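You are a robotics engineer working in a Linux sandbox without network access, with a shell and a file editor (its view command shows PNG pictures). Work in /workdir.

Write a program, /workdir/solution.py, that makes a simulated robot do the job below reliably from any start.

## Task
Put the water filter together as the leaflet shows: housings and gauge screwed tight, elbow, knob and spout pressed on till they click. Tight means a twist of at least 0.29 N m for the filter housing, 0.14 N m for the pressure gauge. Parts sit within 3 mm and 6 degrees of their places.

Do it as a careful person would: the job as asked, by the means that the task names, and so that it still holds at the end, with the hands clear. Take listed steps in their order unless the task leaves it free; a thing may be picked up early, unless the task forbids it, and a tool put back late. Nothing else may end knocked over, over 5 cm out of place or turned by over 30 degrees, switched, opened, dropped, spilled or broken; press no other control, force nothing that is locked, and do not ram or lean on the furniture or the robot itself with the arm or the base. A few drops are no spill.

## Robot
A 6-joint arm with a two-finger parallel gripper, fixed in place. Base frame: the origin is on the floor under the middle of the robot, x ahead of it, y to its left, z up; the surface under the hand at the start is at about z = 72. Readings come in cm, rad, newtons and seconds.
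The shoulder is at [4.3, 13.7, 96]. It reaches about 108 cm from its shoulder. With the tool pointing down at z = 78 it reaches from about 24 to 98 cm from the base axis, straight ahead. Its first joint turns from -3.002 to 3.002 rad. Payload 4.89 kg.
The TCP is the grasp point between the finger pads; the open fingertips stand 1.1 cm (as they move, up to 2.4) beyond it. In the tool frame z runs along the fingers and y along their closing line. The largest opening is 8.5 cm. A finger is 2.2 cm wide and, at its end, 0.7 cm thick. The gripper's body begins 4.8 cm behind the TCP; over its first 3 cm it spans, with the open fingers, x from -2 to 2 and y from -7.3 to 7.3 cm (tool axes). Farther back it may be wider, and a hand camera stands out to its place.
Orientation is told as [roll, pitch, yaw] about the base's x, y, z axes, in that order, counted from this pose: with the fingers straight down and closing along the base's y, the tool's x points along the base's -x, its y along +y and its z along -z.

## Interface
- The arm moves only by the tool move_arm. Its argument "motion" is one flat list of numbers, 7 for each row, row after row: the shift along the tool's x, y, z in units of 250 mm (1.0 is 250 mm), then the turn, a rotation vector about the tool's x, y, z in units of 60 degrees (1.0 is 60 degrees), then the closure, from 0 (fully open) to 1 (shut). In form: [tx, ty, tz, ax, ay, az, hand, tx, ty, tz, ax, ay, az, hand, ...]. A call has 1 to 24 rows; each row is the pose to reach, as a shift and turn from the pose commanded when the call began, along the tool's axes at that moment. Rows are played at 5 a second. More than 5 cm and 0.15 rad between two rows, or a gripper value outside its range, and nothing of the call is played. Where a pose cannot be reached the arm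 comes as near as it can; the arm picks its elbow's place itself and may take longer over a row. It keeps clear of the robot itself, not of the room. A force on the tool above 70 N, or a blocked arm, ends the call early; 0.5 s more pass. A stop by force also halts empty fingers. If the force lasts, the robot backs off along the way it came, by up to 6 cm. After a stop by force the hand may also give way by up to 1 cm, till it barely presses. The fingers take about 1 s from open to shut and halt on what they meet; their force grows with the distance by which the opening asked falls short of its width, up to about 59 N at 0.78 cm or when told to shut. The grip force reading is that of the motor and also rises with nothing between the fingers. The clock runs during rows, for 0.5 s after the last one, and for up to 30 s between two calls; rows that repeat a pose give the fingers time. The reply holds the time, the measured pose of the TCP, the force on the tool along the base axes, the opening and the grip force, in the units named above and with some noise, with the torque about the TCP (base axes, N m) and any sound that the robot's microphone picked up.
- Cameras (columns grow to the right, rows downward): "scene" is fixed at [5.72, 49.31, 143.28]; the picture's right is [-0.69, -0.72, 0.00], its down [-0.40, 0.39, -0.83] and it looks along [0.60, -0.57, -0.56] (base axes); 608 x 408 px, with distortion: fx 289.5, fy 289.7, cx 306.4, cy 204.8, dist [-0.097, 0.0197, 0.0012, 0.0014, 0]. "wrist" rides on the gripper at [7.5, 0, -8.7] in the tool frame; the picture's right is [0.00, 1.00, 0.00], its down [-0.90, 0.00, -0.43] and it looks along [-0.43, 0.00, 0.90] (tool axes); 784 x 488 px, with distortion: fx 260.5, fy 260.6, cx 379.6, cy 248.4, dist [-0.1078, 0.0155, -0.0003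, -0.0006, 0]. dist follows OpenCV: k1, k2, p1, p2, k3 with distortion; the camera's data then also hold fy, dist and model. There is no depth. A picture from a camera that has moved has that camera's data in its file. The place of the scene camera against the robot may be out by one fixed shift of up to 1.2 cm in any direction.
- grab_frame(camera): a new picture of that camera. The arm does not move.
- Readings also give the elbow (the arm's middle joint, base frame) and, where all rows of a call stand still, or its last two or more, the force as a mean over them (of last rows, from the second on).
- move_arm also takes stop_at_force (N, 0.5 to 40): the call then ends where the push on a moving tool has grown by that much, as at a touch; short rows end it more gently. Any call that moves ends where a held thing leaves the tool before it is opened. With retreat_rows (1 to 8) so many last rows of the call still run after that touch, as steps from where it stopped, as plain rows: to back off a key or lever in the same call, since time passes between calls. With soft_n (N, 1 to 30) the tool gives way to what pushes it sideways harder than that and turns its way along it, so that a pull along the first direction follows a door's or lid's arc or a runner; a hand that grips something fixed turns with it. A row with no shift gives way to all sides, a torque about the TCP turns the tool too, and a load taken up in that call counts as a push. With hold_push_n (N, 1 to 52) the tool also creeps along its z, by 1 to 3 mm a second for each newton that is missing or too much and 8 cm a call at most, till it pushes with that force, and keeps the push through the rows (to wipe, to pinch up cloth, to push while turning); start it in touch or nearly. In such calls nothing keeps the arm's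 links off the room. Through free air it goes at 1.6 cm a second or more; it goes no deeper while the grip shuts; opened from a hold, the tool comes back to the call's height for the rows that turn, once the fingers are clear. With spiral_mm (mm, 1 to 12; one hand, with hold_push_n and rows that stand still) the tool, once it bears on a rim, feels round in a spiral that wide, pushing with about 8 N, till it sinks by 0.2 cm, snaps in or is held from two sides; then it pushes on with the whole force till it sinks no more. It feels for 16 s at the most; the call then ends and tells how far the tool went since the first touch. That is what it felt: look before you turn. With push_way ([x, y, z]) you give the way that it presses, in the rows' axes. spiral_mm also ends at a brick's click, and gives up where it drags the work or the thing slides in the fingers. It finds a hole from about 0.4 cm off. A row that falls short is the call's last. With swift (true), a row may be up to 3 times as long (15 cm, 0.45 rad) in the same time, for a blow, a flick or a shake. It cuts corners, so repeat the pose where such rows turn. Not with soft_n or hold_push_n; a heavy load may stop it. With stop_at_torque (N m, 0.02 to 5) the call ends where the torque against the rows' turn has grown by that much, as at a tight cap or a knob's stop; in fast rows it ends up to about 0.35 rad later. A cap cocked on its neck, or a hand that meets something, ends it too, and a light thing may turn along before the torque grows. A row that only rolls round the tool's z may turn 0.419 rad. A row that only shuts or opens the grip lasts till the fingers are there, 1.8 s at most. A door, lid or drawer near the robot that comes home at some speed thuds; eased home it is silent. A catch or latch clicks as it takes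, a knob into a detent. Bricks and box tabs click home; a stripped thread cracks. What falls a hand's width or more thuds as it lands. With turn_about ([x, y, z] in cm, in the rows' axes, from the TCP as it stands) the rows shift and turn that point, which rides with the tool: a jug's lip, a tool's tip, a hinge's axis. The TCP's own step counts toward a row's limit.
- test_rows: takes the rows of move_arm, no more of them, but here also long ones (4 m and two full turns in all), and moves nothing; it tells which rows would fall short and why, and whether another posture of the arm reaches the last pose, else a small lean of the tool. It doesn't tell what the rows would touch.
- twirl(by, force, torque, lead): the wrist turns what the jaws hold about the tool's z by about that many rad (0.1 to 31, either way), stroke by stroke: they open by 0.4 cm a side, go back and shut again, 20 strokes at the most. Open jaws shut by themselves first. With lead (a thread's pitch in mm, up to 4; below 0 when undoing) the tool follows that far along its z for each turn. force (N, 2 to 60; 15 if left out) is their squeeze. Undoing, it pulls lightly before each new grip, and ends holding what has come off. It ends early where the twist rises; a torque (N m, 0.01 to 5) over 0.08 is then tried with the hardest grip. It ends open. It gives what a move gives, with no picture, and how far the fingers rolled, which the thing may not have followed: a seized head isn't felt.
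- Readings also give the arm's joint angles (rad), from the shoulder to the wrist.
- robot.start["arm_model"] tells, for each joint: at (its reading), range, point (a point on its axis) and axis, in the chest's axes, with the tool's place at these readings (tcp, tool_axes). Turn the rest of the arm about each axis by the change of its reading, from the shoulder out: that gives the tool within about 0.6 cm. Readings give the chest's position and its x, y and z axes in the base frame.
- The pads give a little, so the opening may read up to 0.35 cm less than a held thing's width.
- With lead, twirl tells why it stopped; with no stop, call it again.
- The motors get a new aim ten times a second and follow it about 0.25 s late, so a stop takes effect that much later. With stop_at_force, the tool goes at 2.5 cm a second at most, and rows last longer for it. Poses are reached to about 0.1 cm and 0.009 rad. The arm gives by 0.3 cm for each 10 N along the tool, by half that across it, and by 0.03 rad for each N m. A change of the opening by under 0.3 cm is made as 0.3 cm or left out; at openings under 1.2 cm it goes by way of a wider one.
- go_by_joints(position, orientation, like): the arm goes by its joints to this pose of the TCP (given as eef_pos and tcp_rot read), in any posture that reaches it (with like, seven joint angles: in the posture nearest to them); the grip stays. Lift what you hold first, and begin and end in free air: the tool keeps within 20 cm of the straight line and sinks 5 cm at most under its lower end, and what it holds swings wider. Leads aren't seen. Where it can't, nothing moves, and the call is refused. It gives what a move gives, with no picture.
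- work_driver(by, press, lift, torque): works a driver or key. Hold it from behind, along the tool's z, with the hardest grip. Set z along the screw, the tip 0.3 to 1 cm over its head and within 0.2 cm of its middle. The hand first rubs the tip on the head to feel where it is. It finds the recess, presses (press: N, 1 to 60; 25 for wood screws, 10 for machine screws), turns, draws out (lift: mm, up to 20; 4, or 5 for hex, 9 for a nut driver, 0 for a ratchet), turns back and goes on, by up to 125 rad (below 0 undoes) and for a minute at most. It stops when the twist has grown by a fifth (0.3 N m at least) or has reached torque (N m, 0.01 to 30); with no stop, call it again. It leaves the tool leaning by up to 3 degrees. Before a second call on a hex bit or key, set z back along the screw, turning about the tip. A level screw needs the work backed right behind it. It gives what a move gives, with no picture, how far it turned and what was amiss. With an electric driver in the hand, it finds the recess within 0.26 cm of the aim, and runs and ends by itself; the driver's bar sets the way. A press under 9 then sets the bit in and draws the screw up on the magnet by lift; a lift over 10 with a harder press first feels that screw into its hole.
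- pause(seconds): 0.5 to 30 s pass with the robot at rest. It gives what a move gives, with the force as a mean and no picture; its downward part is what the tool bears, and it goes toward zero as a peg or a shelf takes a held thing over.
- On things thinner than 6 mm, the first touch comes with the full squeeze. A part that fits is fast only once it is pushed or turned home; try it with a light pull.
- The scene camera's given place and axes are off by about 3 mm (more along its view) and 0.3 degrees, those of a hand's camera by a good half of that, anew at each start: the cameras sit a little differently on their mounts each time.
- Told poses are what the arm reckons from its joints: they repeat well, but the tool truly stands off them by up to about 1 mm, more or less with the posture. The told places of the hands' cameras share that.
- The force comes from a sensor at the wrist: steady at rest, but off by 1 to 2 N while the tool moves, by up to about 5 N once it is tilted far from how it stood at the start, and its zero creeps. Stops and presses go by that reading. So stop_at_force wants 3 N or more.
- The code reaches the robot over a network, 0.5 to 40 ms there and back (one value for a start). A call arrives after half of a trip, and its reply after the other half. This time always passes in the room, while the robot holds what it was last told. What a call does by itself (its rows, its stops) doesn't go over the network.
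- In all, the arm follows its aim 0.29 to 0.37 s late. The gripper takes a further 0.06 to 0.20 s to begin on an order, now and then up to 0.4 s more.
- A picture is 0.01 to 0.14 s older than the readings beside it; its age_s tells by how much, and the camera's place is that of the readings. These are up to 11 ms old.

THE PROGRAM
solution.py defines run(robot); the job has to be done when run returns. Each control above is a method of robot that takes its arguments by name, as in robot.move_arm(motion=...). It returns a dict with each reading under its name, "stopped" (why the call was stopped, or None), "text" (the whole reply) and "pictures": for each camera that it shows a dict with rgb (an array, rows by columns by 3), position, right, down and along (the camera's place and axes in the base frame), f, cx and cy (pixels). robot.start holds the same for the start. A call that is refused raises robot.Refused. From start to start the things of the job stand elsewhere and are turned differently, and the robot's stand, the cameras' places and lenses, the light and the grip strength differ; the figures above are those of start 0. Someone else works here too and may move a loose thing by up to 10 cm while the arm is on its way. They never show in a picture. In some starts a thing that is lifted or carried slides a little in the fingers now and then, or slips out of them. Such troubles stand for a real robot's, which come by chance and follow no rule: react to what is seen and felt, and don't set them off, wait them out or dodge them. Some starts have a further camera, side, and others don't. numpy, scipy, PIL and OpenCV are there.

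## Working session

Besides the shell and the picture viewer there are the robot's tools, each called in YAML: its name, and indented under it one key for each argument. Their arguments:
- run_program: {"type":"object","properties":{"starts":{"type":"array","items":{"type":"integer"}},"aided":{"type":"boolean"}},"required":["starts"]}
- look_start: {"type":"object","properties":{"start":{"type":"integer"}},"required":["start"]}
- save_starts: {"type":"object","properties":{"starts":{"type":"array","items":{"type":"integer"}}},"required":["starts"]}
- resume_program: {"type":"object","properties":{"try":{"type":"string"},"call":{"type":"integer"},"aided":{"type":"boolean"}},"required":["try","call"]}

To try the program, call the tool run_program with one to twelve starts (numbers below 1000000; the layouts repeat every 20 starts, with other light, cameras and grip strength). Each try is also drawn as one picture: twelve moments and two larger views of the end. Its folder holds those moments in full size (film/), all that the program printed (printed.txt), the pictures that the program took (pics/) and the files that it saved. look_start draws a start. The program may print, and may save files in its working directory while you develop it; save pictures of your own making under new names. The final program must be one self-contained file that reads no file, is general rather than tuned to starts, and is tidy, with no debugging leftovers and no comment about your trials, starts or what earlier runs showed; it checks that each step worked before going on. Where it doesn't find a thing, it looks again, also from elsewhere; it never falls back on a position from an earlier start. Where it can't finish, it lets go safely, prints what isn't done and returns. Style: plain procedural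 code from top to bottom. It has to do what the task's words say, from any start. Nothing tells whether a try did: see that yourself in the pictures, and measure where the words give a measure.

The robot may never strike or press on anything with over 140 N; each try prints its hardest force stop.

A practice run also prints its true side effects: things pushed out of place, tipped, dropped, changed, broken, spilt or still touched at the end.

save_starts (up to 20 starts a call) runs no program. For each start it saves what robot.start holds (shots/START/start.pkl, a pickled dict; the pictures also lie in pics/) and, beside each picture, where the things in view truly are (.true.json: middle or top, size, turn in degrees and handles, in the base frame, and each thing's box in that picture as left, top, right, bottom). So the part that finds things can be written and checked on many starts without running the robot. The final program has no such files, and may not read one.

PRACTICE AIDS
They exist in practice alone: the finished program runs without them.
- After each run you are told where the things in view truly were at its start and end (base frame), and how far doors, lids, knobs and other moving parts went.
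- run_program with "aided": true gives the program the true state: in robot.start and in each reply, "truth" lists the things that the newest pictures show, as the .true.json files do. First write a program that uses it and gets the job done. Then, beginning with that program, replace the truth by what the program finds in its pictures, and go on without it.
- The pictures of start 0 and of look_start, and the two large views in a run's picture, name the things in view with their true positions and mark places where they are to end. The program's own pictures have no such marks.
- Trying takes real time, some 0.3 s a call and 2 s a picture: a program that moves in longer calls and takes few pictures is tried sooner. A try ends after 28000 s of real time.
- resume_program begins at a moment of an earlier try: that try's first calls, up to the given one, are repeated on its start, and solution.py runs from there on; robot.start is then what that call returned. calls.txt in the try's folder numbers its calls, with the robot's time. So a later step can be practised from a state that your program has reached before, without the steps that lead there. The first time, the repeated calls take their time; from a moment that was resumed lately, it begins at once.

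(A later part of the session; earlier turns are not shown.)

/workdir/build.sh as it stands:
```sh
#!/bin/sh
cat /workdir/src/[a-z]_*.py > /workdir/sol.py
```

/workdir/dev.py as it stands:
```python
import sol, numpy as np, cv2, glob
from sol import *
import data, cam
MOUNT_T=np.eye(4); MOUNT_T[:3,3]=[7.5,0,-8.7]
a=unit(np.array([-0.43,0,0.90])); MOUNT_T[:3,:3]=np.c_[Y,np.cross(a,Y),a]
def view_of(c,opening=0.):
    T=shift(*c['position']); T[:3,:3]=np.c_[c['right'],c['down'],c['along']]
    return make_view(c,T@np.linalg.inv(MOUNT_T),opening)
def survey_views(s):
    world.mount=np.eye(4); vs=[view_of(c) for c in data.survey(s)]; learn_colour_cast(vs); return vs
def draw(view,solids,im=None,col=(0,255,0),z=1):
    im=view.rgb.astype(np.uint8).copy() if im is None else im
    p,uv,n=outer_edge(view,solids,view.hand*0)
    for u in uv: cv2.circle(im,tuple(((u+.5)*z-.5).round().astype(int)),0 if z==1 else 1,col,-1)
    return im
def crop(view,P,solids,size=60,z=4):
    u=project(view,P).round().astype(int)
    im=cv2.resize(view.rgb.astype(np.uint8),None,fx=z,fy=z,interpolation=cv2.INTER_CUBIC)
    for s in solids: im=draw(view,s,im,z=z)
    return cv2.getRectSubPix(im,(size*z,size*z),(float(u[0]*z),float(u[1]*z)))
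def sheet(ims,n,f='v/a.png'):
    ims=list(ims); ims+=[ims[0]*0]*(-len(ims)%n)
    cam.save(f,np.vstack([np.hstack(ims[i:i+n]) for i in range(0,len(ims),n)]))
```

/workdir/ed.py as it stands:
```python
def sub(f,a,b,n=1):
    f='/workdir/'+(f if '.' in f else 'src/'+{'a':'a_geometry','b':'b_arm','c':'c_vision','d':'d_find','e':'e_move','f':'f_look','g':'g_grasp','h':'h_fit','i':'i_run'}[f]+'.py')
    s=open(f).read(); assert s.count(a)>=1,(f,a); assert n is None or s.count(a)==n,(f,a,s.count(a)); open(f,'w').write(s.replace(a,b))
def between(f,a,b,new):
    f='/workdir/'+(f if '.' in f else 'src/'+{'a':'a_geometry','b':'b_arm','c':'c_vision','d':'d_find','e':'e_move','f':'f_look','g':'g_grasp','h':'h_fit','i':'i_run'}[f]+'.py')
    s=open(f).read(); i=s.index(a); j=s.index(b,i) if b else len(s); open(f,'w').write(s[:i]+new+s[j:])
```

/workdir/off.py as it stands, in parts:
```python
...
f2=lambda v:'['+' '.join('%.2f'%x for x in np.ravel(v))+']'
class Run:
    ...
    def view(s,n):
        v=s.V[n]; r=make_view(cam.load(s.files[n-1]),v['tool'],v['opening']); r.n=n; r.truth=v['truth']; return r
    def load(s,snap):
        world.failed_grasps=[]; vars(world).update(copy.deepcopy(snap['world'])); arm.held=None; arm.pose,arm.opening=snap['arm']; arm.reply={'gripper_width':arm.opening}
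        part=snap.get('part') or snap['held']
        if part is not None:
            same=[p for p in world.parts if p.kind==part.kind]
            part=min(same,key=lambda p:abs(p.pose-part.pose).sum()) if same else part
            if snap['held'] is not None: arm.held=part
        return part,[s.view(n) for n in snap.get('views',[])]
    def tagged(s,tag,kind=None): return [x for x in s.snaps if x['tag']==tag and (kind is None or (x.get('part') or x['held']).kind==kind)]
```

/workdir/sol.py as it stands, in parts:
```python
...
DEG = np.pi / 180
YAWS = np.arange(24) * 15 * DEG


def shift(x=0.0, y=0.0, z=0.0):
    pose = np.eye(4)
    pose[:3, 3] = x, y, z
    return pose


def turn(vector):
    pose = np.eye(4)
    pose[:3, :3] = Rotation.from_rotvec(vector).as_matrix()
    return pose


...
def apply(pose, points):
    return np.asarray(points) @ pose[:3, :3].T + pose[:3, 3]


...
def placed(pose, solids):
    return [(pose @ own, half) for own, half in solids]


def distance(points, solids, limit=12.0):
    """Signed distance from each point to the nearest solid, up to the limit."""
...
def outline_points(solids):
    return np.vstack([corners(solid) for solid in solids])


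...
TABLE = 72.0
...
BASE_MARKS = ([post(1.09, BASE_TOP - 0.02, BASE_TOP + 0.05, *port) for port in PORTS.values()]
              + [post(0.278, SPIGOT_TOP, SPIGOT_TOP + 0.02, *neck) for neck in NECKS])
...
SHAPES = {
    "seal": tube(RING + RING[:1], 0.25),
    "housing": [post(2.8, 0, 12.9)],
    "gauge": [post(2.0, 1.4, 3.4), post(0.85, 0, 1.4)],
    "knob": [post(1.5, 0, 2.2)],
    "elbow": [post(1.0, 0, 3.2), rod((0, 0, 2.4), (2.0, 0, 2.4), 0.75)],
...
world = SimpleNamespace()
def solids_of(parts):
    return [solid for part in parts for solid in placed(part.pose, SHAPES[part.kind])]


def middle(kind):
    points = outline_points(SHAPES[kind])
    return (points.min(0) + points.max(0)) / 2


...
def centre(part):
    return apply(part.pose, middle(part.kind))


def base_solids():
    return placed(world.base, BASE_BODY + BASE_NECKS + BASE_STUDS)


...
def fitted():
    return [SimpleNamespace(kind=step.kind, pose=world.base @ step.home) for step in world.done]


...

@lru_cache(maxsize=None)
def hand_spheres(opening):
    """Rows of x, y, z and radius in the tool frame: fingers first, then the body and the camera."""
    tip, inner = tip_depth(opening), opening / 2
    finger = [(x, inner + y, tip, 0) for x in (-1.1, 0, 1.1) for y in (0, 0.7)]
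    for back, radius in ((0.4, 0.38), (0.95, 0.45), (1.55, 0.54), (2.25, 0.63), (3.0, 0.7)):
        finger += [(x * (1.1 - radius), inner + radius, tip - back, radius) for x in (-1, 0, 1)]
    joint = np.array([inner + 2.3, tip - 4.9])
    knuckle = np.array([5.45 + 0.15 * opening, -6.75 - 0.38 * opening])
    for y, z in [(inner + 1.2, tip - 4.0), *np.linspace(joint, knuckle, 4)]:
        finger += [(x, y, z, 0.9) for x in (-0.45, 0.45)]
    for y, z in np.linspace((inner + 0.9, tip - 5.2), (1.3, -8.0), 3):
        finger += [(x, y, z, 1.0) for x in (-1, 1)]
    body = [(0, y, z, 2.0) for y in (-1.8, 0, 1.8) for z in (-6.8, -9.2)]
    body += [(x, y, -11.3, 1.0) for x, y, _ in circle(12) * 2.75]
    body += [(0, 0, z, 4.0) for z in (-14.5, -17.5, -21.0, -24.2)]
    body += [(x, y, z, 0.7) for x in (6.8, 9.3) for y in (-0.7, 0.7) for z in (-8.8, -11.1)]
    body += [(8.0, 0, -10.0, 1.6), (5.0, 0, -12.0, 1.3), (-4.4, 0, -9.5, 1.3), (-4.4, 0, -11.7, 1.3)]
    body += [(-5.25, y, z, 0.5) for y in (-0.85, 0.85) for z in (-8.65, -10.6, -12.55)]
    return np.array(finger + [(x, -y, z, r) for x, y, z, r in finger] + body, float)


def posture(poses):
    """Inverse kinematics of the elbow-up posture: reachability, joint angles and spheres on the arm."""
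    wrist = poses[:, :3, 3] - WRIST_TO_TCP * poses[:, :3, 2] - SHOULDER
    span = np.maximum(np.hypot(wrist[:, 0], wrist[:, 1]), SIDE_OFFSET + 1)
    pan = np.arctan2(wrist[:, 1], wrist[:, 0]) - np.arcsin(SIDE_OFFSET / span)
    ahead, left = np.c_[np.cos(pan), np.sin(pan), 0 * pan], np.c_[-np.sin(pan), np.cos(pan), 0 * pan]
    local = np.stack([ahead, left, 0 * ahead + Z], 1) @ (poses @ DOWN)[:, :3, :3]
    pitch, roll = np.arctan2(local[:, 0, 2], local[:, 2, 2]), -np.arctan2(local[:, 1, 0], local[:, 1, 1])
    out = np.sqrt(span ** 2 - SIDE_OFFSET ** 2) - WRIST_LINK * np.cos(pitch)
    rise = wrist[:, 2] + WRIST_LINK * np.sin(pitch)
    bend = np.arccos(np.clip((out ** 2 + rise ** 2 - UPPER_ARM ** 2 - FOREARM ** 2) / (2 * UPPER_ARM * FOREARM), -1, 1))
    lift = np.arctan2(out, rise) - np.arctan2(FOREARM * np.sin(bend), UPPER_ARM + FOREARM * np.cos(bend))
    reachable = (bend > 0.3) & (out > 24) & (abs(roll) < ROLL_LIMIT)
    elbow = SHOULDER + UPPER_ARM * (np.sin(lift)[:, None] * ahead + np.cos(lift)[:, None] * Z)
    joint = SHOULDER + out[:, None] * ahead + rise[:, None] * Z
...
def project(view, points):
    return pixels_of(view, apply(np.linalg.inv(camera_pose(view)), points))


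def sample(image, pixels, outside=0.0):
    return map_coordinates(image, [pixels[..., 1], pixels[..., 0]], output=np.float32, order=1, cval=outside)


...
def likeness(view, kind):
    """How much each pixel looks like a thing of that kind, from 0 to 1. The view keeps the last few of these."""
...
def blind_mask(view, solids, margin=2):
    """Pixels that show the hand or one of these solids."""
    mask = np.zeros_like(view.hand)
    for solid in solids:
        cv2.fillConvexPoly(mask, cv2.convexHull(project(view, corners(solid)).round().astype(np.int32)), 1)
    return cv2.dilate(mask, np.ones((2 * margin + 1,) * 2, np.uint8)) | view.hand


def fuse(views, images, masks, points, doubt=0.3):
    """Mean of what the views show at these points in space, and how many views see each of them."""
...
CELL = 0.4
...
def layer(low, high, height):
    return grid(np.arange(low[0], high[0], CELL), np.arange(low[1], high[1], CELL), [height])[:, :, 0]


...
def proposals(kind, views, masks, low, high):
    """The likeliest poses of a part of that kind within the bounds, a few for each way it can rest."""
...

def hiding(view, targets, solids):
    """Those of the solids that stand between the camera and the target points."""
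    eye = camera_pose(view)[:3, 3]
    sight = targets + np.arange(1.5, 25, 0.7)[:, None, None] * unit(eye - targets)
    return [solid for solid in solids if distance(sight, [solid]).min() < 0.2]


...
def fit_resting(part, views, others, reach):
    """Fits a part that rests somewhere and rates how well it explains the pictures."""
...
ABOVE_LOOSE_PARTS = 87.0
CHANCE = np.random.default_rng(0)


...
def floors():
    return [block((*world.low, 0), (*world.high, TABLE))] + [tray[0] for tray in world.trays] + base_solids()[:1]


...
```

```bash
cd /workdir && cat src/i_run.py; cat harness.py devfull.py off.py t30.py t31.py
```

```text
# ---------------------------------------------------------------- the job

MOST_SETBACKS = 6
REST_PLACE = (58, 10, 108)


def seat_plan(part, step):
    """A grasp with which the part can go straight onto its seat, or None.

    The spout is held from above and across its hook, so that the pads turn it to a known direction.
    """
    height = ENTRY["seal"] + 1.2 if step.kind == "seal" else LANDING[step.kind]
    goals = [seat_pose(step, height, yaw) for yaw in ([0.0] if step.kind in KEYED else YAWS)]
    most_lean = np.pi if step.kind in ("knob", "elbow") else 14 * DEG
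    return plan(part, goals, ENTRY[step.kind] + HOVER - height, most_lean, slice(1 if step.kind == "spout" else None))


def moving_plan(part):
    """A grasp with which the part can go to a free place just as it rests now, or None."""
    return plan(part, moved_poses(part))


def table_plan(part, goals):
    """A grasp and a goal on the table; where the fingers are in the way, the part is let go just over it."""
    return plan(part, goals) or plan(part, [shift(z=0.7) @ goal for goal in goals])


def upright_plan(part, step):
    """A grasp and a goal that stand the part up, or None. The spout can only stand on its stud."""
    turns = np.arange(-135, 136, 15) * DEG
    if part.kind == "spout":
        return plan(part, [seat_pose(step, LANDING["spout"], yaw) for yaw in turns[3:-3]], handles=slice(1, 3))
    return table_plan(part, table_poses(part, [UPRIGHT], heading(world.base @ step.home) + turns))


def leads_on(part, step, pose):
    """Whether the part, were it at this pose, could be put on or stood up in one go."""
    now, part.pose = part.pose, pose
    found = seat_plan(part, step) or upright_plan(part, step)
    part.pose = now
    return bool(found)


def lying_plan(part, step):
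    """A grasp and a goal that lay the part down so that it can be stood up next, or None."""
    for yaws in ((0, np.pi), (np.pi / 2, -np.pi / 2), YAWS[3::6]):
        goals, useless = table_poses(part, [LYING, LYING.T], yaws), part.pose
        while True:
            goals = [goal for goal in goals if (abs(goal - useless) > (0.3, 0.3, 0.3, 2)).any()]
            found = table_plan(part, goals)
            if not found:
                break
            if leads_on(part, step, shift(z=TABLE - lowest_point(part.kind, found[1])) @ found[1]):
                return found
            useless = found[1]
    return None


def yaw_on_seat(step, goal):
    return heading(np.linalg.inv(world.base @ step.home) @ goal)


def restage(part, step, views):
    """Moves the part to where it is easier to take. Tells whether it could."""
    found = upright_plan(part, step) or lying_plan(part, step) or moving_plan(part)
    if found:
        grasp, goal = found
        pick(part, grasp, views)
        if part.kind == "spout" and goal[2, 2] > 0.9:
            bring_over(step, yaw_on_seat(step, goal))
            slide_on(step)
            let_go()
            part.pose = seat_pose(step, LANDING["spout"], yaw_on_seat(step, goal)) @ PARKED_LEAN
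        else:
            set_down(goal)
    return bool(found)


def make_room(part):
    """Moves the nearest neighbour out of the part's way, if that is what hinders a grasp. Tells whether it did."""
    everything, points = world.parts, spread_points(part)
    near = [other for other in everything if other is not part and distance(points, solids_of([other])).min() < 10]
    world.parts = [other for other in everything if not any(other is neighbour for neighbour in near)]
    hindered = near and moving_plan(part)
    world.parts = everything
    for other in sorted(near, key=lambda other: distance(points, solids_of([other])).min()) if hindered else []:
        if moving_plan(other):
            views = inspect(other)
            found = moving_plan(other)
            if found:
                pick(other, found[0], views)
                set_down(found[1])
                return True
    return False


def fetch(step, attempt):
    """Gets a part for the step into the hand, held so that it can go straight on. Returns its turn on the seat."""
    parts = [part for part in world.parts if part.kind == step.kind]
    if not parts:
        raise Setback(f"no {step.kind} is to be seen")
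    if len(parts) > 1:
        parts.sort(key=lambda part: 0 if seat_plan(part, step) else 1 if upright_plan(part, step) else 2 if moving_plan(part) else 3)
    part = parts[attempt // 2 % len(parts)]
    for _ in range(8):
        views = inspect(part)
        found = seat_plan(part, step)
        if found:
            pick(part, found[0], views)
            return yaw_on_seat(step, found[1])
        if not (restage(part, step, views) or make_room(part) or push_clear(part)):
            raise Setback(f"the {step.kind} cannot be gripped")
    raise Setback(f"the {step.kind} cannot be brought upright")


def put_on(step, attempt):
    """Brings a part for the step onto its seat and keeps hold of it."""
    follow_base()
    yaw = fetch(step, attempt)
    world.turned = 0.0
    if step.kind == "spout" and on_seat(arm.held, step):
        move(holding_at(seat_pose(step, LANDING["spout"] + 0.2)))
    elif step.kind == "seal":
        bring_over(step, yaw)
        feel(at_height(LANDING["seal"] - 0.4), 3.0, 0.15)
    else:
        bring_over(step, yaw)
        slide_on(step)


def do_step(step, attempt):
    """Carries out one step of the leaflet; a part that already sits on the seat only has to be made fast."""
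    seated = [part for part in world.parts if on_seat(part, step)]
    if step.kind in PRESSED or not seated:
        put_on(step, attempt)
        seated = [arm.held]
    if step.kind in PRESSED:
        press_home(step)
    if step.kind in THREADS and arm.held:
        play([about(seat_pose(step, 0)[:3, 3], -6 * DEG * Z) @ arm.pose])
        let_go(THREADS[step.kind].width + 0.7, 0)
    elif arm.held:
        let_go(1.4 if step.kind == "seal" else None)
    world.parts = [part for part in world.parts if part is not seated[0]]
    if step.kind == "seal":
        push_seal_down(step)
    elif step.kind in THREADS:
        screw_home(step)
    world.done.append(step)
    world.seat_tried = False


def begin(robot):
    vars(world).update(base=shift(500), low=np.array([0, -200]), high=np.array([200, 200]), trays=[], leaflet=[],
                       parts=[], done=[], failed_grasps=[], doubted_places=[], mount=np.eye(4), seat_tried=False,
                       turned=0.0)
    vars(arm).update(robot=robot, held=None, heard="", opening=min(robot.start["gripper_width"], FULL_OPENING))
    note(robot.start)
    arm.pose = arm.measured
    arm.camera_seat = np.linalg.inv(arm.pose) @ told_pose(robot.grab_frame(camera="wrist")["pictures"]["wrist"])


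def withdraw():
    """Rises clear of everything and empties the hand; the spout, which stands only on its stud, is left there."""
    if arm.held and on_seat(arm.held, STEPS[-1]):
        let_go()
    elif holding() and not arm.held:
        set_opening(min(arm.reply["gripper_width"] + 0.8, FULL_OPENING))
    ways = leg(arm.pose, shift(z=max(100 - arm.pose[2, 3], 0)) @ arm.pose, 2.0)
    play(ways[np.cumprod(posture(ways).reachable) > 0])
    if arm.held:
        put_away()


def run(robot):
    begin(robot)
    setbacks = 0
    while len(world.done) < len(STEPS) and setbacks < MOST_SETBACKS:
        try:
            if setbacks or not world.done:
                withdraw()
                survey()
            do_step(STEPS[len(world.done)], setbacks)
            setbacks = 0
        except (Setback, robot.Refused) as trouble:
            print(f"Step {len(world.done) + 1}: {trouble}")
            setbacks += 1
    try:
        withdraw()
        travel(tool_pose(REST_PLACE))
    except (Setback, robot.Refused) as trouble:
        print(f"While clearing the hand: {trouble}")
    missing = [step.kind for step in STEPS[len(world.done):]]
    print("Not fitted: " + ", ".join(missing) if missing else "The water filter is put together.")
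"""dev only: logging wrappers round sol.py"""
import sys,os,time,pickle,traceback,copy
sys.path.insert(0,'/workdir')
import numpy as np, sol
from sol import *
LOG=open('log.txt','w'); N={'calls':0,'pics':0}; TRUTH={}
def log(*a): print(*a,file=LOG,flush=True)
f2=lambda v:'['+' '.join('%.2f'%x for x in np.ravel(v))+']'
NAME={'seal':'seal','housing':'filter housing','gauge':'gauge','knob':'knob','elbow':'elbow','spout':'spout','sediment':'sediment','carbon':'carbon','softener':'softener'}
CAM=[]
LAST={}
def jumps(T,n): pass
class Spy:
    def __init__(s,r): s.r=r; s.start=r.start; s.Refused=r.Refused; s.rec=[]
    def __getattr__(s,n):
        def call(**kw):
            rep=getattr(s.r,n)(**kw); N['calls']+=1
            if n=='grab_frame': N['pics']+=1; CAM[:]=[rep['pictures']['wrist']]
            if 'truth' in rep: jumps(rep['truth'],n); TRUTH['now']=rep['truth']
            if n=='move_arm' and ('spiral_mm' in kw or rep.get('heard')): log('NOTE',N['calls'],kw.get('spiral_mm'),rep.get('heard'),f2(rep['contact_force']),(rep['stopped'] or '')[:50])
            if n=='move_arm':
                k={a:b for a,b in kw.items() if a!='motion'}
                log('    #%d'%N['calls'],len(kw['motion'])//7,k or '',f2(rep['eef_pos']),'r',f2(np.degrees(rep['tcp_rot'])),'F',f2(rep['contact_force']),'M',f2(rep['moment']),'w',rep['gripper_width'],rep['finger_force'],(rep['stopped'] or '')[:60],rep.get('heard',''))
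            return rep
        return call
def true_of(kind,c):
    T=[t for t in TRUTH.get('now',[]) if NAME.get(kind,kind) in t['name']]
    return min(T,key=lambda t:np.linalg.norm(np.array(t['centre'])-c)) if T else None
def cmp(kind,pose):
    c=apply(pose,middle(kind)); t=true_of(kind,c)
    s='%s c%s tilt %.1f head %.1f'%(kind,f2(c),np.degrees(np.arccos(np.clip(pose[2,2],-1,1))),np.degrees(heading(pose)))
    if t: s+=' ERR%s ttilt %.1f tyaw %.1f'%(f2(c-t['centre']),t['tilt'],t['yaw'])
    return s
SNAP=[]
def slim(v): 
    return dict(n=v.n,tool=v.tool,opening=v.opening)
def snap(tag,**kw):
    w={k:v for k,v in vars(world).items() if k!='sample_view'}
    SNAP.append(dict(tag=tag,call=N['calls'],world=copy.deepcopy(w),held=copy.deepcopy(arm.held),truth=TRUTH.get('now'),arm=(arm.pose,arm.opening),**copy.deepcopy(kw)))
    pickle.dump(SNAP,open('snap.pk','wb'))
def wrap_fn(name,before=None,after=None):
    f=getattr(sol,name)
    def g(*a,**k):
        if before: before(*a,**k)
        t=time.process_time(); r=f(*a,**k)
        if after: after(r,time.process_time()-t,*a,**k)
        return r
    setattr(sol,name,g)
VIEWS=[]
def a_look(v,t):
    v.n=N['pics']; v.opening=arm.reply['gripper_width']; v.truth=TRUTH.get('now'); VIEWS.append(dict(slim(v),truth=v.truth,call=N['calls'])); pickle.dump(VIEWS,open('views.pk','wb')); log('    pic',v.n)
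wrap_fn('look',after=a_look)
def a_survey(r,t):
    b=true_of('filter base',world.base[:3,3])
    log('SURVEY %.0fs'%t,'base',f2(world.base[:2,3]),'%.2f'%np.degrees(heading(world.base)),b and (b['centre'],b['yaw']),'mount',f2(world.mount[:3,3]),f2(np.degrees(Rotation.from_matrix(world.mount[:3,:3]).as_rotvec())))
    log('  ',' '.join('%s%.2f'%(p.kind[:4],p.merit) for p in world.parts)); snap('survey')
wrap_fn('survey',after=a_survey)
def a_insp(r,t,p): log('INSPECT %.0fs'%t,cmp(p.kind,p.pose),'merit %.2f sup %.2f agr %.2f'%(p.merit,p.support,p.score),[v.n for v in r]); snap('inspect',part=p,views=[v.n for v in r])
wrap_fn('inspect',after=a_insp)
def a_plan(r,t,p,*a,**k):
    if not r: log('PLAN none %.1fs'%t); return
    g,goal=r; tl=lambda P:'tilt %.0f spin %.0f'%(np.degrees(np.arccos(np.clip(-P[2,2],-1,1))),np.degrees(lean_and_spin(P)[1]))
    log('PLAN %.1fs'%t,'hold',f2(g.hold.point),'cost %.2f'%g.cost,tl(g.pose),'->',f2(goal[:3,3]),tl(goal@g.relative))
wrap_fn('plan',after=a_plan)
def a_still(r,t,p,views,view): log('HOVER',r,cmp(p.kind,p.pose),'sup %.2f agr %.2f/%.2f'%(p.support,agreement(PATCHES[guise(p)],p.pose,[view],masks_for(p,[view],around(p))),p.score),view.n); snap('hover',part=p,views=[v.n for v in views+[view]])
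wrap_fn('still_there',after=a_still)
def b_grip(view): N['grip']=arm.held.grip; N['seen']=arm.held.seen_grip; snap('grip',views=[view.n])
def a_pick(r,t,p,*a): snap('ref',views=[N['pics']]); log('REF',cmp(p.kind,arm.measured@p.grip),'w',arm.reply['gripper_width'])
wrap_fn('pick',after=a_pick)
def a_grip(r,t,view):
    p=arm.held
    log('GRIP',view.n,'kept' if p.grip is N['grip'] else 'CHANGED from '+cmp(p.kind,view.tool@N['grip'])+' to',cmp(p.kind,view.tool@p.grip))
wrap_fn('check_grip',b_grip,a_grip)
def b_step(step,*a): log('STEP',len(world.done),step.kind,'call',N['calls'],'cpu %.0f'%time.process_time()); snap('step')
wrap_fn('do_step',b_step)
def a_play(r,t,poses,**k):
    log('    #   e',f2(arm.measured[:3,3]-poses[-1][:3,3]),f2(np.degrees(Rotation.from_matrix(arm.measured[:3,:3]@poses[-1][:3,:3].T).as_rotvec())))
wrap_fn('play',after=a_play)
for k,n in (('housing','tint_evidence'),('knob','hole_evidence')):
    wrap_fn(n,after=lambda r,t,*a:log('MOUTH %.3f'%r)); sol.MOUTH_EVIDENCE[k]=getattr(sol,n)
def a_above(r,t):
    b=true_of('filter base',world.base[:3,3]); p,sup=r
    log('BASE sup %.2f'%sup,'seen',f2(p[:2,3]),'%.2f'%np.degrees(heading(p)),'known',f2(world.base[:2,3]),'%.2f'%np.degrees(heading(world.base)),b and (b['centre'][:2],b['yaw']))
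wrap_fn('base_from_above',after=a_above)
wrap_fn('find_on_seat',after=lambda r,t,st,v:log('ONSEAT %.0fs'%t,[cmp(p.kind,p.pose)+' merit %.2f'%p.merit for p in r]))
wrap_fn('slide_on',after=lambda r,t,st:log('LANDED %.2f'%mouth_height()))
wrap_fn('push_clear',after=lambda r,t,p:log('DRAG',r))
wrap_fn('press_home',after=lambda r,t,st:log('PRESSED',arm.heard))
def b_with(): log('WITHDRAW call',N['calls'],'held',arm.held and arm.held.kind)
wrap_fn('withdraw',b_with)
def _print(*a): log('PRINT',*a); print(*a)
sol.print=_print
wrap_fn('screw_home',after=lambda r,t,*a:log('TURNED %.0f'%np.degrees(world.turned)))
def restore(folder,call):
    S=[s for s in pickle.load(open(folder+'/snap.pk','rb')) if s['call']<=call][-1]
    world.failed_grasps=[]; vars(world).update(S['world']); world.done=STEPS[:len(world.done)]; arm.pose,arm.opening=S['arm']
    N['calls']=call+1; v=sol.look(); world.sample_view=sol.make_view(dict(CAM[0]),v.tool,0.)
import sys; sys.path.insert(0,'/workdir')
from harness import *
def run(robot):
    t0=time.time()
    try:
        sol.run(Spy(robot))
    except Exception as e:
        log(traceback.format_exc()[-1500:]); print(repr(e))
    print(N['calls'],N['pics'],'cpu',time.process_time(),'wall %.0f %.0f'%(t0%1e5,time.time()-t0),'rss',__import__('resource').getrusage(0).ru_maxrss//1024)
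"""offline access to a run"""
import sol, numpy as np, cv2, glob, pickle, cam, sys, copy, time
from sol import *
from dev import crop, sheet, draw
f2=lambda v:'['+' '.join('%.2f'%x for x in np.ravel(v))+']'
class Run:
    def __init__(s,pre):
        s.d=sorted(glob.glob('/workdir/runs/'+pre+'*'))[-1]; s.snaps=pickle.load(open(s.d+'/snap.pk','rb')); s.V={v['n']:v for v in pickle.load(open(s.d+'/views.pk','rb'))}
        s.files=sorted(f for f in glob.glob(s.d+'/pics/*wrist.png') if not f.split('/')[-1].startswith('000')); s.files.sort(key=lambda f:int(f.split('/')[-1].split('_')[0]))
    def view(s,n):
        v=s.V[n]; r=make_view(cam.load(s.files[n-1]),v['tool'],v['opening']); r.n=n; r.truth=v['truth']; return r
    def load(s,snap):
        world.failed_grasps=[]; vars(world).update(copy.deepcopy(snap['world'])); arm.held=None; arm.pose,arm.opening=snap['arm']; arm.reply={'gripper_width':arm.opening}
        part=snap.get('part') or snap['held']
        if part is not None:
            same=[p for p in world.parts if p.kind==part.kind]
            part=min(same,key=lambda p:abs(p.pose-part.pose).sum()) if same else part
            if snap['held'] is not None: arm.held=part
        return part,[s.view(n) for n in snap.get('views',[])]
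    def tagged(s,tag,kind=None): return [x for x in s.snaps if x['tag']==tag and (kind is None or (x.get('part') or x['held']).kind==kind)]
from off import *
ims=[]
for pre,c,size in (('035_start60',np.array([76.1,28.7,74.5]),80),('035_start55',np.array([102.3,-44.5,73.9]),80)):
    R=Run(pre); S=R.tagged('survey'); R.load(S[2])
    ns=[n for n,v in R.V.items() if S[1]['call']<v['call']<=S[2]['call']][-24:]; views=[R.view(n) for n in ns]
    views=[v for v in views if sample(v.hand,project(v,c[None]),1)[0]==0]; views.sort(key=lambda v:np.linalg.norm(camera_pose(v)[:3,3]-c))
    ims+=[crop(v,c,[],size=size,z=3) for v in views[:5]]
    print([t for t in S[2]['truth'] if np.linalg.norm(t['centre']-c)<1],[round(np.linalg.norm(camera_pose(v)[:3,3]-c)) for v in views],world.low,world.high)
sheet(ims,5)
from off import *
R=Run('035_start55'); S=R.tagged('survey'); R.load(S[2]); c=np.array([102.3,-44.5,73.9])
ns=[n for n,v in R.V.items() if S[1]['call']<v['call']<=S[2]['call']][-24:]; views=[R.view(n) for n in ns]
for v in views:
    if sample(v.hand,project(v,c[None]),1)[0]==0:
        P=np.array([c,c-(5,0,1.9),c+(1.7,0,6)])
        T=tones(v); print(v.n,[f2([sample(t,project(v,p[None]))[0] for t in T]) for p in P],f2(sample(likeness(v,'carbon'),project(v,P))))
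# tint of the coloured parts in their darkest places
for p in world.parts:
    if p.kind in('knob','elbow','softener','gauge'):
        vals=[]
        for v in views:
            m=np.zeros_like(v.hand); cv2.fillConvexPoly(m,cv2.convexHull(project(v,corners(solids_of([p])[0])).astype(np.int32)),1); m=(cv2.erode(m,np.ones((3,3)))>0)&(v.hand==0)&(tones(v)[0]<-.6)
            vals+=list(np.hypot(*tones(v)[1:])[m])
        print(p.kind,len(vals),f2(np.percentile(vals,[5,25,50,75,95])) if vals else '')
```

```bash
cd /workdir && cat > t32.py <<'EOF'
from off import *
R=Run('035_start55'); S=R.tagged('survey'); R.load(S[2]); c=np.array([102.3,-44.5,73.9])
ns=[n for n,v in R.V.items() if S[1]['call']<v['call']<=S[2]['call']][-24:]; views=[R.view(n) for n in ns]
print(world.low,world.high,[t for t in S[2]['truth'] if np.linalg.norm(t['centre']-c)<1])
fixed = world.leaflet + base_solids()[1:] + solids_of(world.parts + fitted())
masks=[blind_mask(v,fixed+base_solids()[:1],3) for v in views]
F=proposals('carbon',views,masks,world.low+(7,1),world.high-1)
for s,p in F:
    part=SimpleNamespace(kind='carbon',pose=p); m=fit_resting(part,views,fixed,0.8)
    print('%.2f'%s,f2(apply(p,middle('carbon'))),f2(centre(part)),'%.2f %.2f'%(part.support,part.score))
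print([ (v.n,int(sample(m,project(v,c[None]),1)[0]),int(sample(v.hand,project(v,c[None]),1)[0])) for v,m in zip(views,masks)])
EOF
python t32.py; python t30.py >/dev/null
```

```text
[ 24.6287474  -49.36731494] [103.6287474   46.93268506] [{'name': 'carbon cartridge', 'centre': [102.3, -44.5, 73.9], 'size': [3.9, 3.9, 10.5], 'yaw': -10.0, 'tilt': 90, 'foot_top_z': [71.1, 76.6]}]
0.37 [102.43 -39.97 73.95] [102.00 -39.09 73.91] 0.15 0.26
0.36 [100.83 -47.97 73.95] [101.48 -48.45 74.10] 0.15 0.34
0.34 [102.03 -44.77 73.95] [102.20 -44.65 73.95] 0.21 0.43
0.15 [98.43 -15.97 77.25] [98.93 -15.71 77.25] 0.09 0.16
[(77, 1, 1), (78, 0, 0), (79, 0, 0), (80, 0, 0), (81, 0, 0), (82, 0, 0), (83, 1, 1), (84, 1, 1), (85, 0, 0), (86, 1, 1), (87, 1, 1), (88, 1, 1), (89, 0, 0), (90, 1, 1), (91, 0, 0), (92, 1, 1), (93, 0, 0), (94, 1, 1), (95, 0, 0), (96, 0, 0), (97, 1, 1), (98, 0, 0), (99, 1, 1), (100, 1, 1)]
```

View /workdir/v/a.png

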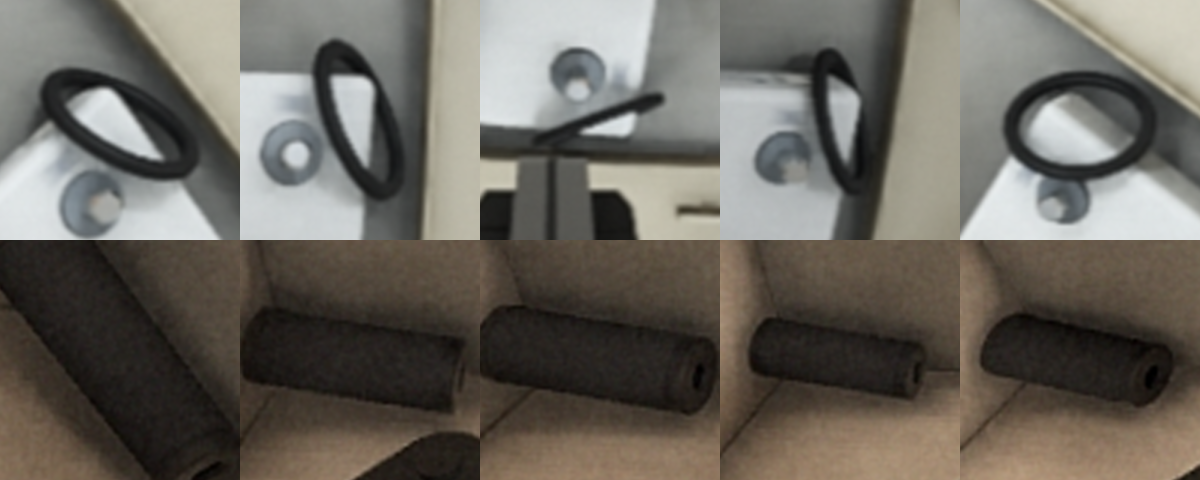

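```bash
cd /workdir && rm -rf src_bak7 && cp -r src src_bak7 && cat ed.py && cat > e1.py <<'EOF'
from ed import *
sub('e','CHANCE = np.random.default_rng(0)\n','')
sub('a','YAWS = np.arange(24) * 15 * DEG\n','YAWS = np.arange(24) * 15 * DEG\nCHANCE = np.random.default_rng(0)\n')
sub('d','def hiding(view, targets, solids):','''def tumbled_proposals(kind, views, masks, low, high):
    """The likeliest poses of a part that may lean on something in any way: random poses are sifted and shaken."""
    points = np.stack([layer(low - 8, high + 8, height) for height in np.arange(TABLE - CELL, TABLE + 14, CELL)], 2)
    images, solids = [likeness(view, kind) for view in views], floors() + base_solids()[1:] + solids_of(fitted())
    volume = np.stack([np.where(distance(level, solids, 1.0) < -0.2, 0, fuse(views, images, masks, level)[0])
                       for level in np.moveaxis(points, 2, 0)], 2)
    volume[:, :, -1] = 0
    span = abs(outline_points(SHAPES[kind]) - middle(kind)).max(0) + 1.2
    probes = CHANCE.uniform(-span, span, (20000, 3))
    gap = distance(probes + middle(kind), SHAPES[kind])
    inside, around = probes[gap < -0.1][:50], probes[(gap > 0.5) & (gap < 1.2)][:50]
    probes, weights = np.vstack([inside, around]), np.repeat([0.02, -0.02], 50)

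    odds = volume.ravel().astype(float) ** 6 + 1e-9
    turns = Rotation.from_quat(CHANCE.normal(size=(30000, 4)))
    places = CHANCE.choice(points.reshape(-1, 3), len(turns), p=odds / odds.sum())
    places -= turns.apply(CHANCE.choice(inside, len(turns)))
    for shake in (0.5, 0.4, 0.3, 0.2, 0.15, 0.1, 0.05, 0):
        cells = (np.einsum("nij,kj->ink", turns.as_matrix(), probes) + (places - points[0, 0, 0]).T[..., None]) / CELL
        scores = map_coordinates(volume, cells, order=1) @ weights
        scores *= ((places[:, :2] >= low) & (places[:, :2] <= high)).all(1)
        order, chosen = np.argsort(-scores), []
        while len(order) and len(chosen) < (300 * shake or 5):
            chosen.append(order[0])
            order = order[(np.linalg.norm(places[order] - places[order[0]], axis=1) > 1.5)
                          | ((turns[order] * turns[order[0]].inv()).as_matrix()[:, 2, 2] < 0.8)]
        if shake:
            jolts = CHANCE.normal(0, shake, (2, len(chosen) * 60, 3)) * (np.arange(len(chosen) * 60) % 60 > 0)[:, None]
            places = places[np.repeat(chosen, 60)] + jolts[0]
            turns = Rotation.from_rotvec(jolts[1] * 2 / span.max()) * turns[np.repeat(chosen, 60)]
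    return [(scores[i], shift(*places[i]) @ turn(turns[i].as_rotvec()) @ shift(*-middle(kind))) for i in chosen]


def hiding(view, targets, solids):''')
EOF
python e1.py && ./build.sh && cat > t33.py <<'EOF'
from off import *
for pre,c,kind in (('035_start60',np.array([76.1,28.7,74.5]),'seal'),('035_start55',np.array([102.3,-44.5,73.9]),'carbon')):
    R=Run(pre); S=R.tagged('survey'); R.load(S[2])
    ns=[n for n,v in R.V.items() if S[1]['call']<v['call']<=S[2]['call']][-24:]; views=[R.view(n) for n in ns]
    fixed = world.leaflet + base_solids()[1:] + solids_of(world.parts + fitted())
    masks=[blind_mask(v,fixed+placed(world.base, BASE_MARKS),3) for v in views]
    t=time.time(); F=tumbled_proposals(kind,views,masks,world.low+(7,1),world.high-1); print(kind,c,'%.1fs'%(time.time()-t))
    for s,p in F:
        part=SimpleNamespace(kind=kind,pose=p); m=fit_resting(part,views,fixed+base_solids()[:1],0.8)
        print('%.2f'%s,f2(apply(p,middle(kind))),f2(p[:3,2]),f2(centre(part)),f2(part.pose[:3,2]),'%.2f %.2f'%(part.support,part.score))
EOF
python t33.py
```

```text
def sub(f,a,b,n=1):
    f='/workdir/'+(f if '.' in f else 'src/'+{'a':'a_geometry','b':'b_arm','c':'c_vision','d':'d_find','e':'e_move','f':'f_look','g':'g_grasp','h':'h_fit','i':'i_run'}[f]+'.py')
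    s=open(f).read(); assert s.count(a)>=1,(f,a); assert n is None or s.count(a)==n,(f,a,s.count(a)); open(f,'w').write(s.replace(a,b))
def between(f,a,b,new):
    f='/workdir/'+(f if '.' in f else 'src/'+{'a':'a_geometry','b':'b_arm','c':'c_vision','d':'d_find','e':'e_move','f':'f_look','g':'g_grasp','h':'h_fit','i':'i_run'}[f]+'.py')
    s=open(f).read(); i=s.index(a); j=s.index(b,i) if b else len(s); open(f,'w').write(s[:i]+new+s[j:])
seal [76.1 28.7 74.5] 10.8s
0.54 [38.68 -4.30 85.43] [-0.06 0.03 -1.00] [38.69 -4.43 85.42] [-0.05 0.03 -1.00] 0.03 0.11
0.53 [38.16 -0.60 85.43] [-0.07 0.07 -1.00] [38.44 -0.93 85.40] [-0.07 0.07 -1.00] 0.03 0.06
0.53 [107.03 2.58 76.33] [0.87 -0.15 0.46] [106.74 1.02 76.03] [0.86 0.00 0.52] 0.39 0.24
0.52 [39.41 0.44 85.49] [-0.01 0.04 -1.00] [38.87 0.62 85.42] [-0.01 0.03 -1.00] 0.03 0.01
0.50 [37.82 0.88 85.51] [-0.01 0.04 -1.00] [37.30 1.28 85.68] [-0.00 0.05 -1.00] 0.04 0.06
carbon [102.3 -44.5  73.9] 9.6s
0.61 [32.73 -12.13 84.35] [0.91 0.42 -0.03] [33.07 -11.79 84.26] [0.91 0.41 0.01] 0.17 0.26
0.59 [34.05 -8.95 84.27] [0.27 0.96 -0.07] [32.65 -9.19 84.18] [0.16 0.99 -0.06] 0.15 0.53
0.59 [32.59 -9.57 84.05] [0.26 0.96 0.14] [32.03 -9.98 83.99] [0.41 0.90 0.13] 0.20 0.53
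0.59 [102.60 -48.22 73.30] [-0.13 -0.99 0.04] [102.15 -46.01 73.70] [-0.18 -0.98 0.01] 0.46 0.40
0.57 [34.06 -8.67 84.57] [-0.17 -0.99 0.01] [34.65 -8.29 85.05] [0.02 -1.00 0.02] 0.30 0.56
```

```bash
cd /workdir && cat > e1.py <<'EOF'
from ed import *
between('d','def tumbled_proposals','def hiding(view','''@lru_cache(maxsize=None)
def probes(kind):
    """Fifty points inside a part and fifty just around it, given from its middle."""
    span = abs(outline_points(SHAPES[kind]) - middle(kind)).max(0) + 1.2
    points = CHANCE.uniform(-span, span, (20000, 3))
    gap = distance(points + middle(kind), SHAPES[kind])
    return np.vstack([points[gap < -0.1][:50], points[(gap > 0.5) & (gap < 1.2)][:50]])


def tumbled_proposals(kind, views, masks, low, high):
    """The likeliest poses of a part that may lean on something in any way: random poses are sifted and shaken."""
    layers = [layer(low - 8, high + 8, height) for height in np.arange(TABLE - 2 * CELL, TABLE + 14, CELL)]
    images, supports = [likeness(view, kind) for view in views], floors() + base_solids()[1:] + world.leaflet
    shown = np.stack([fuse(views, images, masks, points, 1.0)[0] for points in layers], 2)
    gaps = np.stack([distance(points, supports, 3.0) for points in layers], 2)
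    points, odds = np.stack(layers, 2).reshape(-1, 3), (shown ** 4 * (gaps > 0) * (gaps < 3)).ravel() + 1e-9
    turns = Rotation.from_quat(CHANCE.normal(size=(30000, 4)))
    places = CHANCE.choice(points, len(turns), p=odds / odds.sum()) - turns.apply(CHANCE.choice(probes(kind)[:50], len(turns)))
    for shake in (0.5, 0.4, 0.3, 0.2, 0.15, 0.1, 0.05, 0):
        cells = (np.einsum("nij,kj->ink", turns.as_matrix(), probes(kind)) + (places - points[0]).T[..., None]) / CELL
        values = map_coordinates(shown, cells, order=1, mode="nearest")
        contact = map_coordinates(gaps, cells[..., :50], order=1, mode="nearest").min(1)
        scores = values[:, :50].mean(1) - values[:, 50:].mean(1) - 0.3 * np.maximum(abs(contact - 0.3) - 0.3, 0)
        scores -= ((places[:, :2] < low) | (places[:, :2] > high)).any(1)
        order, chosen, axes = np.argsort(-scores), [], turns.apply(Z)
        while len(order) and len(chosen) < (300 * shake or 5):
            chosen.append(order[0])
            order = order[(np.linalg.norm(places[order] - places[order[0]], axis=1) > 1.5) | (axes[order] @ axes[order[0]] < 0.8)]
        kin = np.repeat(chosen, 60)
        jolts = CHANCE.normal(0, shake, (2, len(kin), 3)) * (np.arange(len(kin)) % 60 > 0)[:, None]
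        found = [(scores[i], shift(*places[i]) @ turn(turns[i].as_rotvec()) @ shift(*-middle(kind))) for i in chosen]
        places, turns = places[kin] + jolts[0], Rotation.from_rotvec(jolts[1] * 2 / abs(probes(kind)).max()) * turns[kin]
    return found


''')
EOF
python e1.py && ./build.sh && python t33.py
```

```text
seal [76.1 28.7 74.5] 5.3s
0.46 [76.04 28.65 74.66] [-0.48 0.71 0.51] [76.11 28.68 74.57] [-0.41 0.76 0.51] 0.69 0.64
0.42 [76.14 28.73 74.66] [0.45 -0.73 -0.52] [76.11 28.67 74.58] [0.41 -0.76 -0.51] 0.70 0.63
0.34 [80.31 30.07 74.79] [0.12 -0.81 -0.57] [81.05 30.17 74.53] [0.10 -0.76 -0.64] 0.25 0.22
0.31 [80.45 30.04 74.89] [-0.11 0.86 0.50] [80.71 30.52 74.71] [-0.05 0.86 0.51] 0.25 0.15
0.30 [75.73 29.31 75.98] [-0.08 -0.89 -0.45] [75.78 29.25 75.64] [-0.10 -0.87 -0.47] 0.23 0.20
carbon [102.3 -44.5  73.9] 4.7s
0.42 [101.62 -37.72 75.04] [0.43 -0.89 -0.16] [101.89 -38.38 75.01] [0.39 -0.91 -0.12] 0.18 0.32
0.41 [102.57 -39.43 74.36] [0.27 -0.96 0.10] [102.70 -39.73 74.26] [0.23 -0.97 0.09] 0.19 0.34
0.41 [100.88 -47.83 74.82] [0.31 -0.73 -0.61] [100.77 -47.27 74.97] [0.37 -0.73 -0.58] 0.33 0.39
0.40 [102.38 -38.91 73.85] [-0.72 0.37 0.58] [102.84 -40.25 73.92] [-0.75 0.33 0.57] 0.25 0.39
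0.40 [99.99 -46.49 75.38] [-0.07 0.85 0.53] [100.68 -46.12 75.42] [-0.24 0.84 0.48] 0.25 0.42
```

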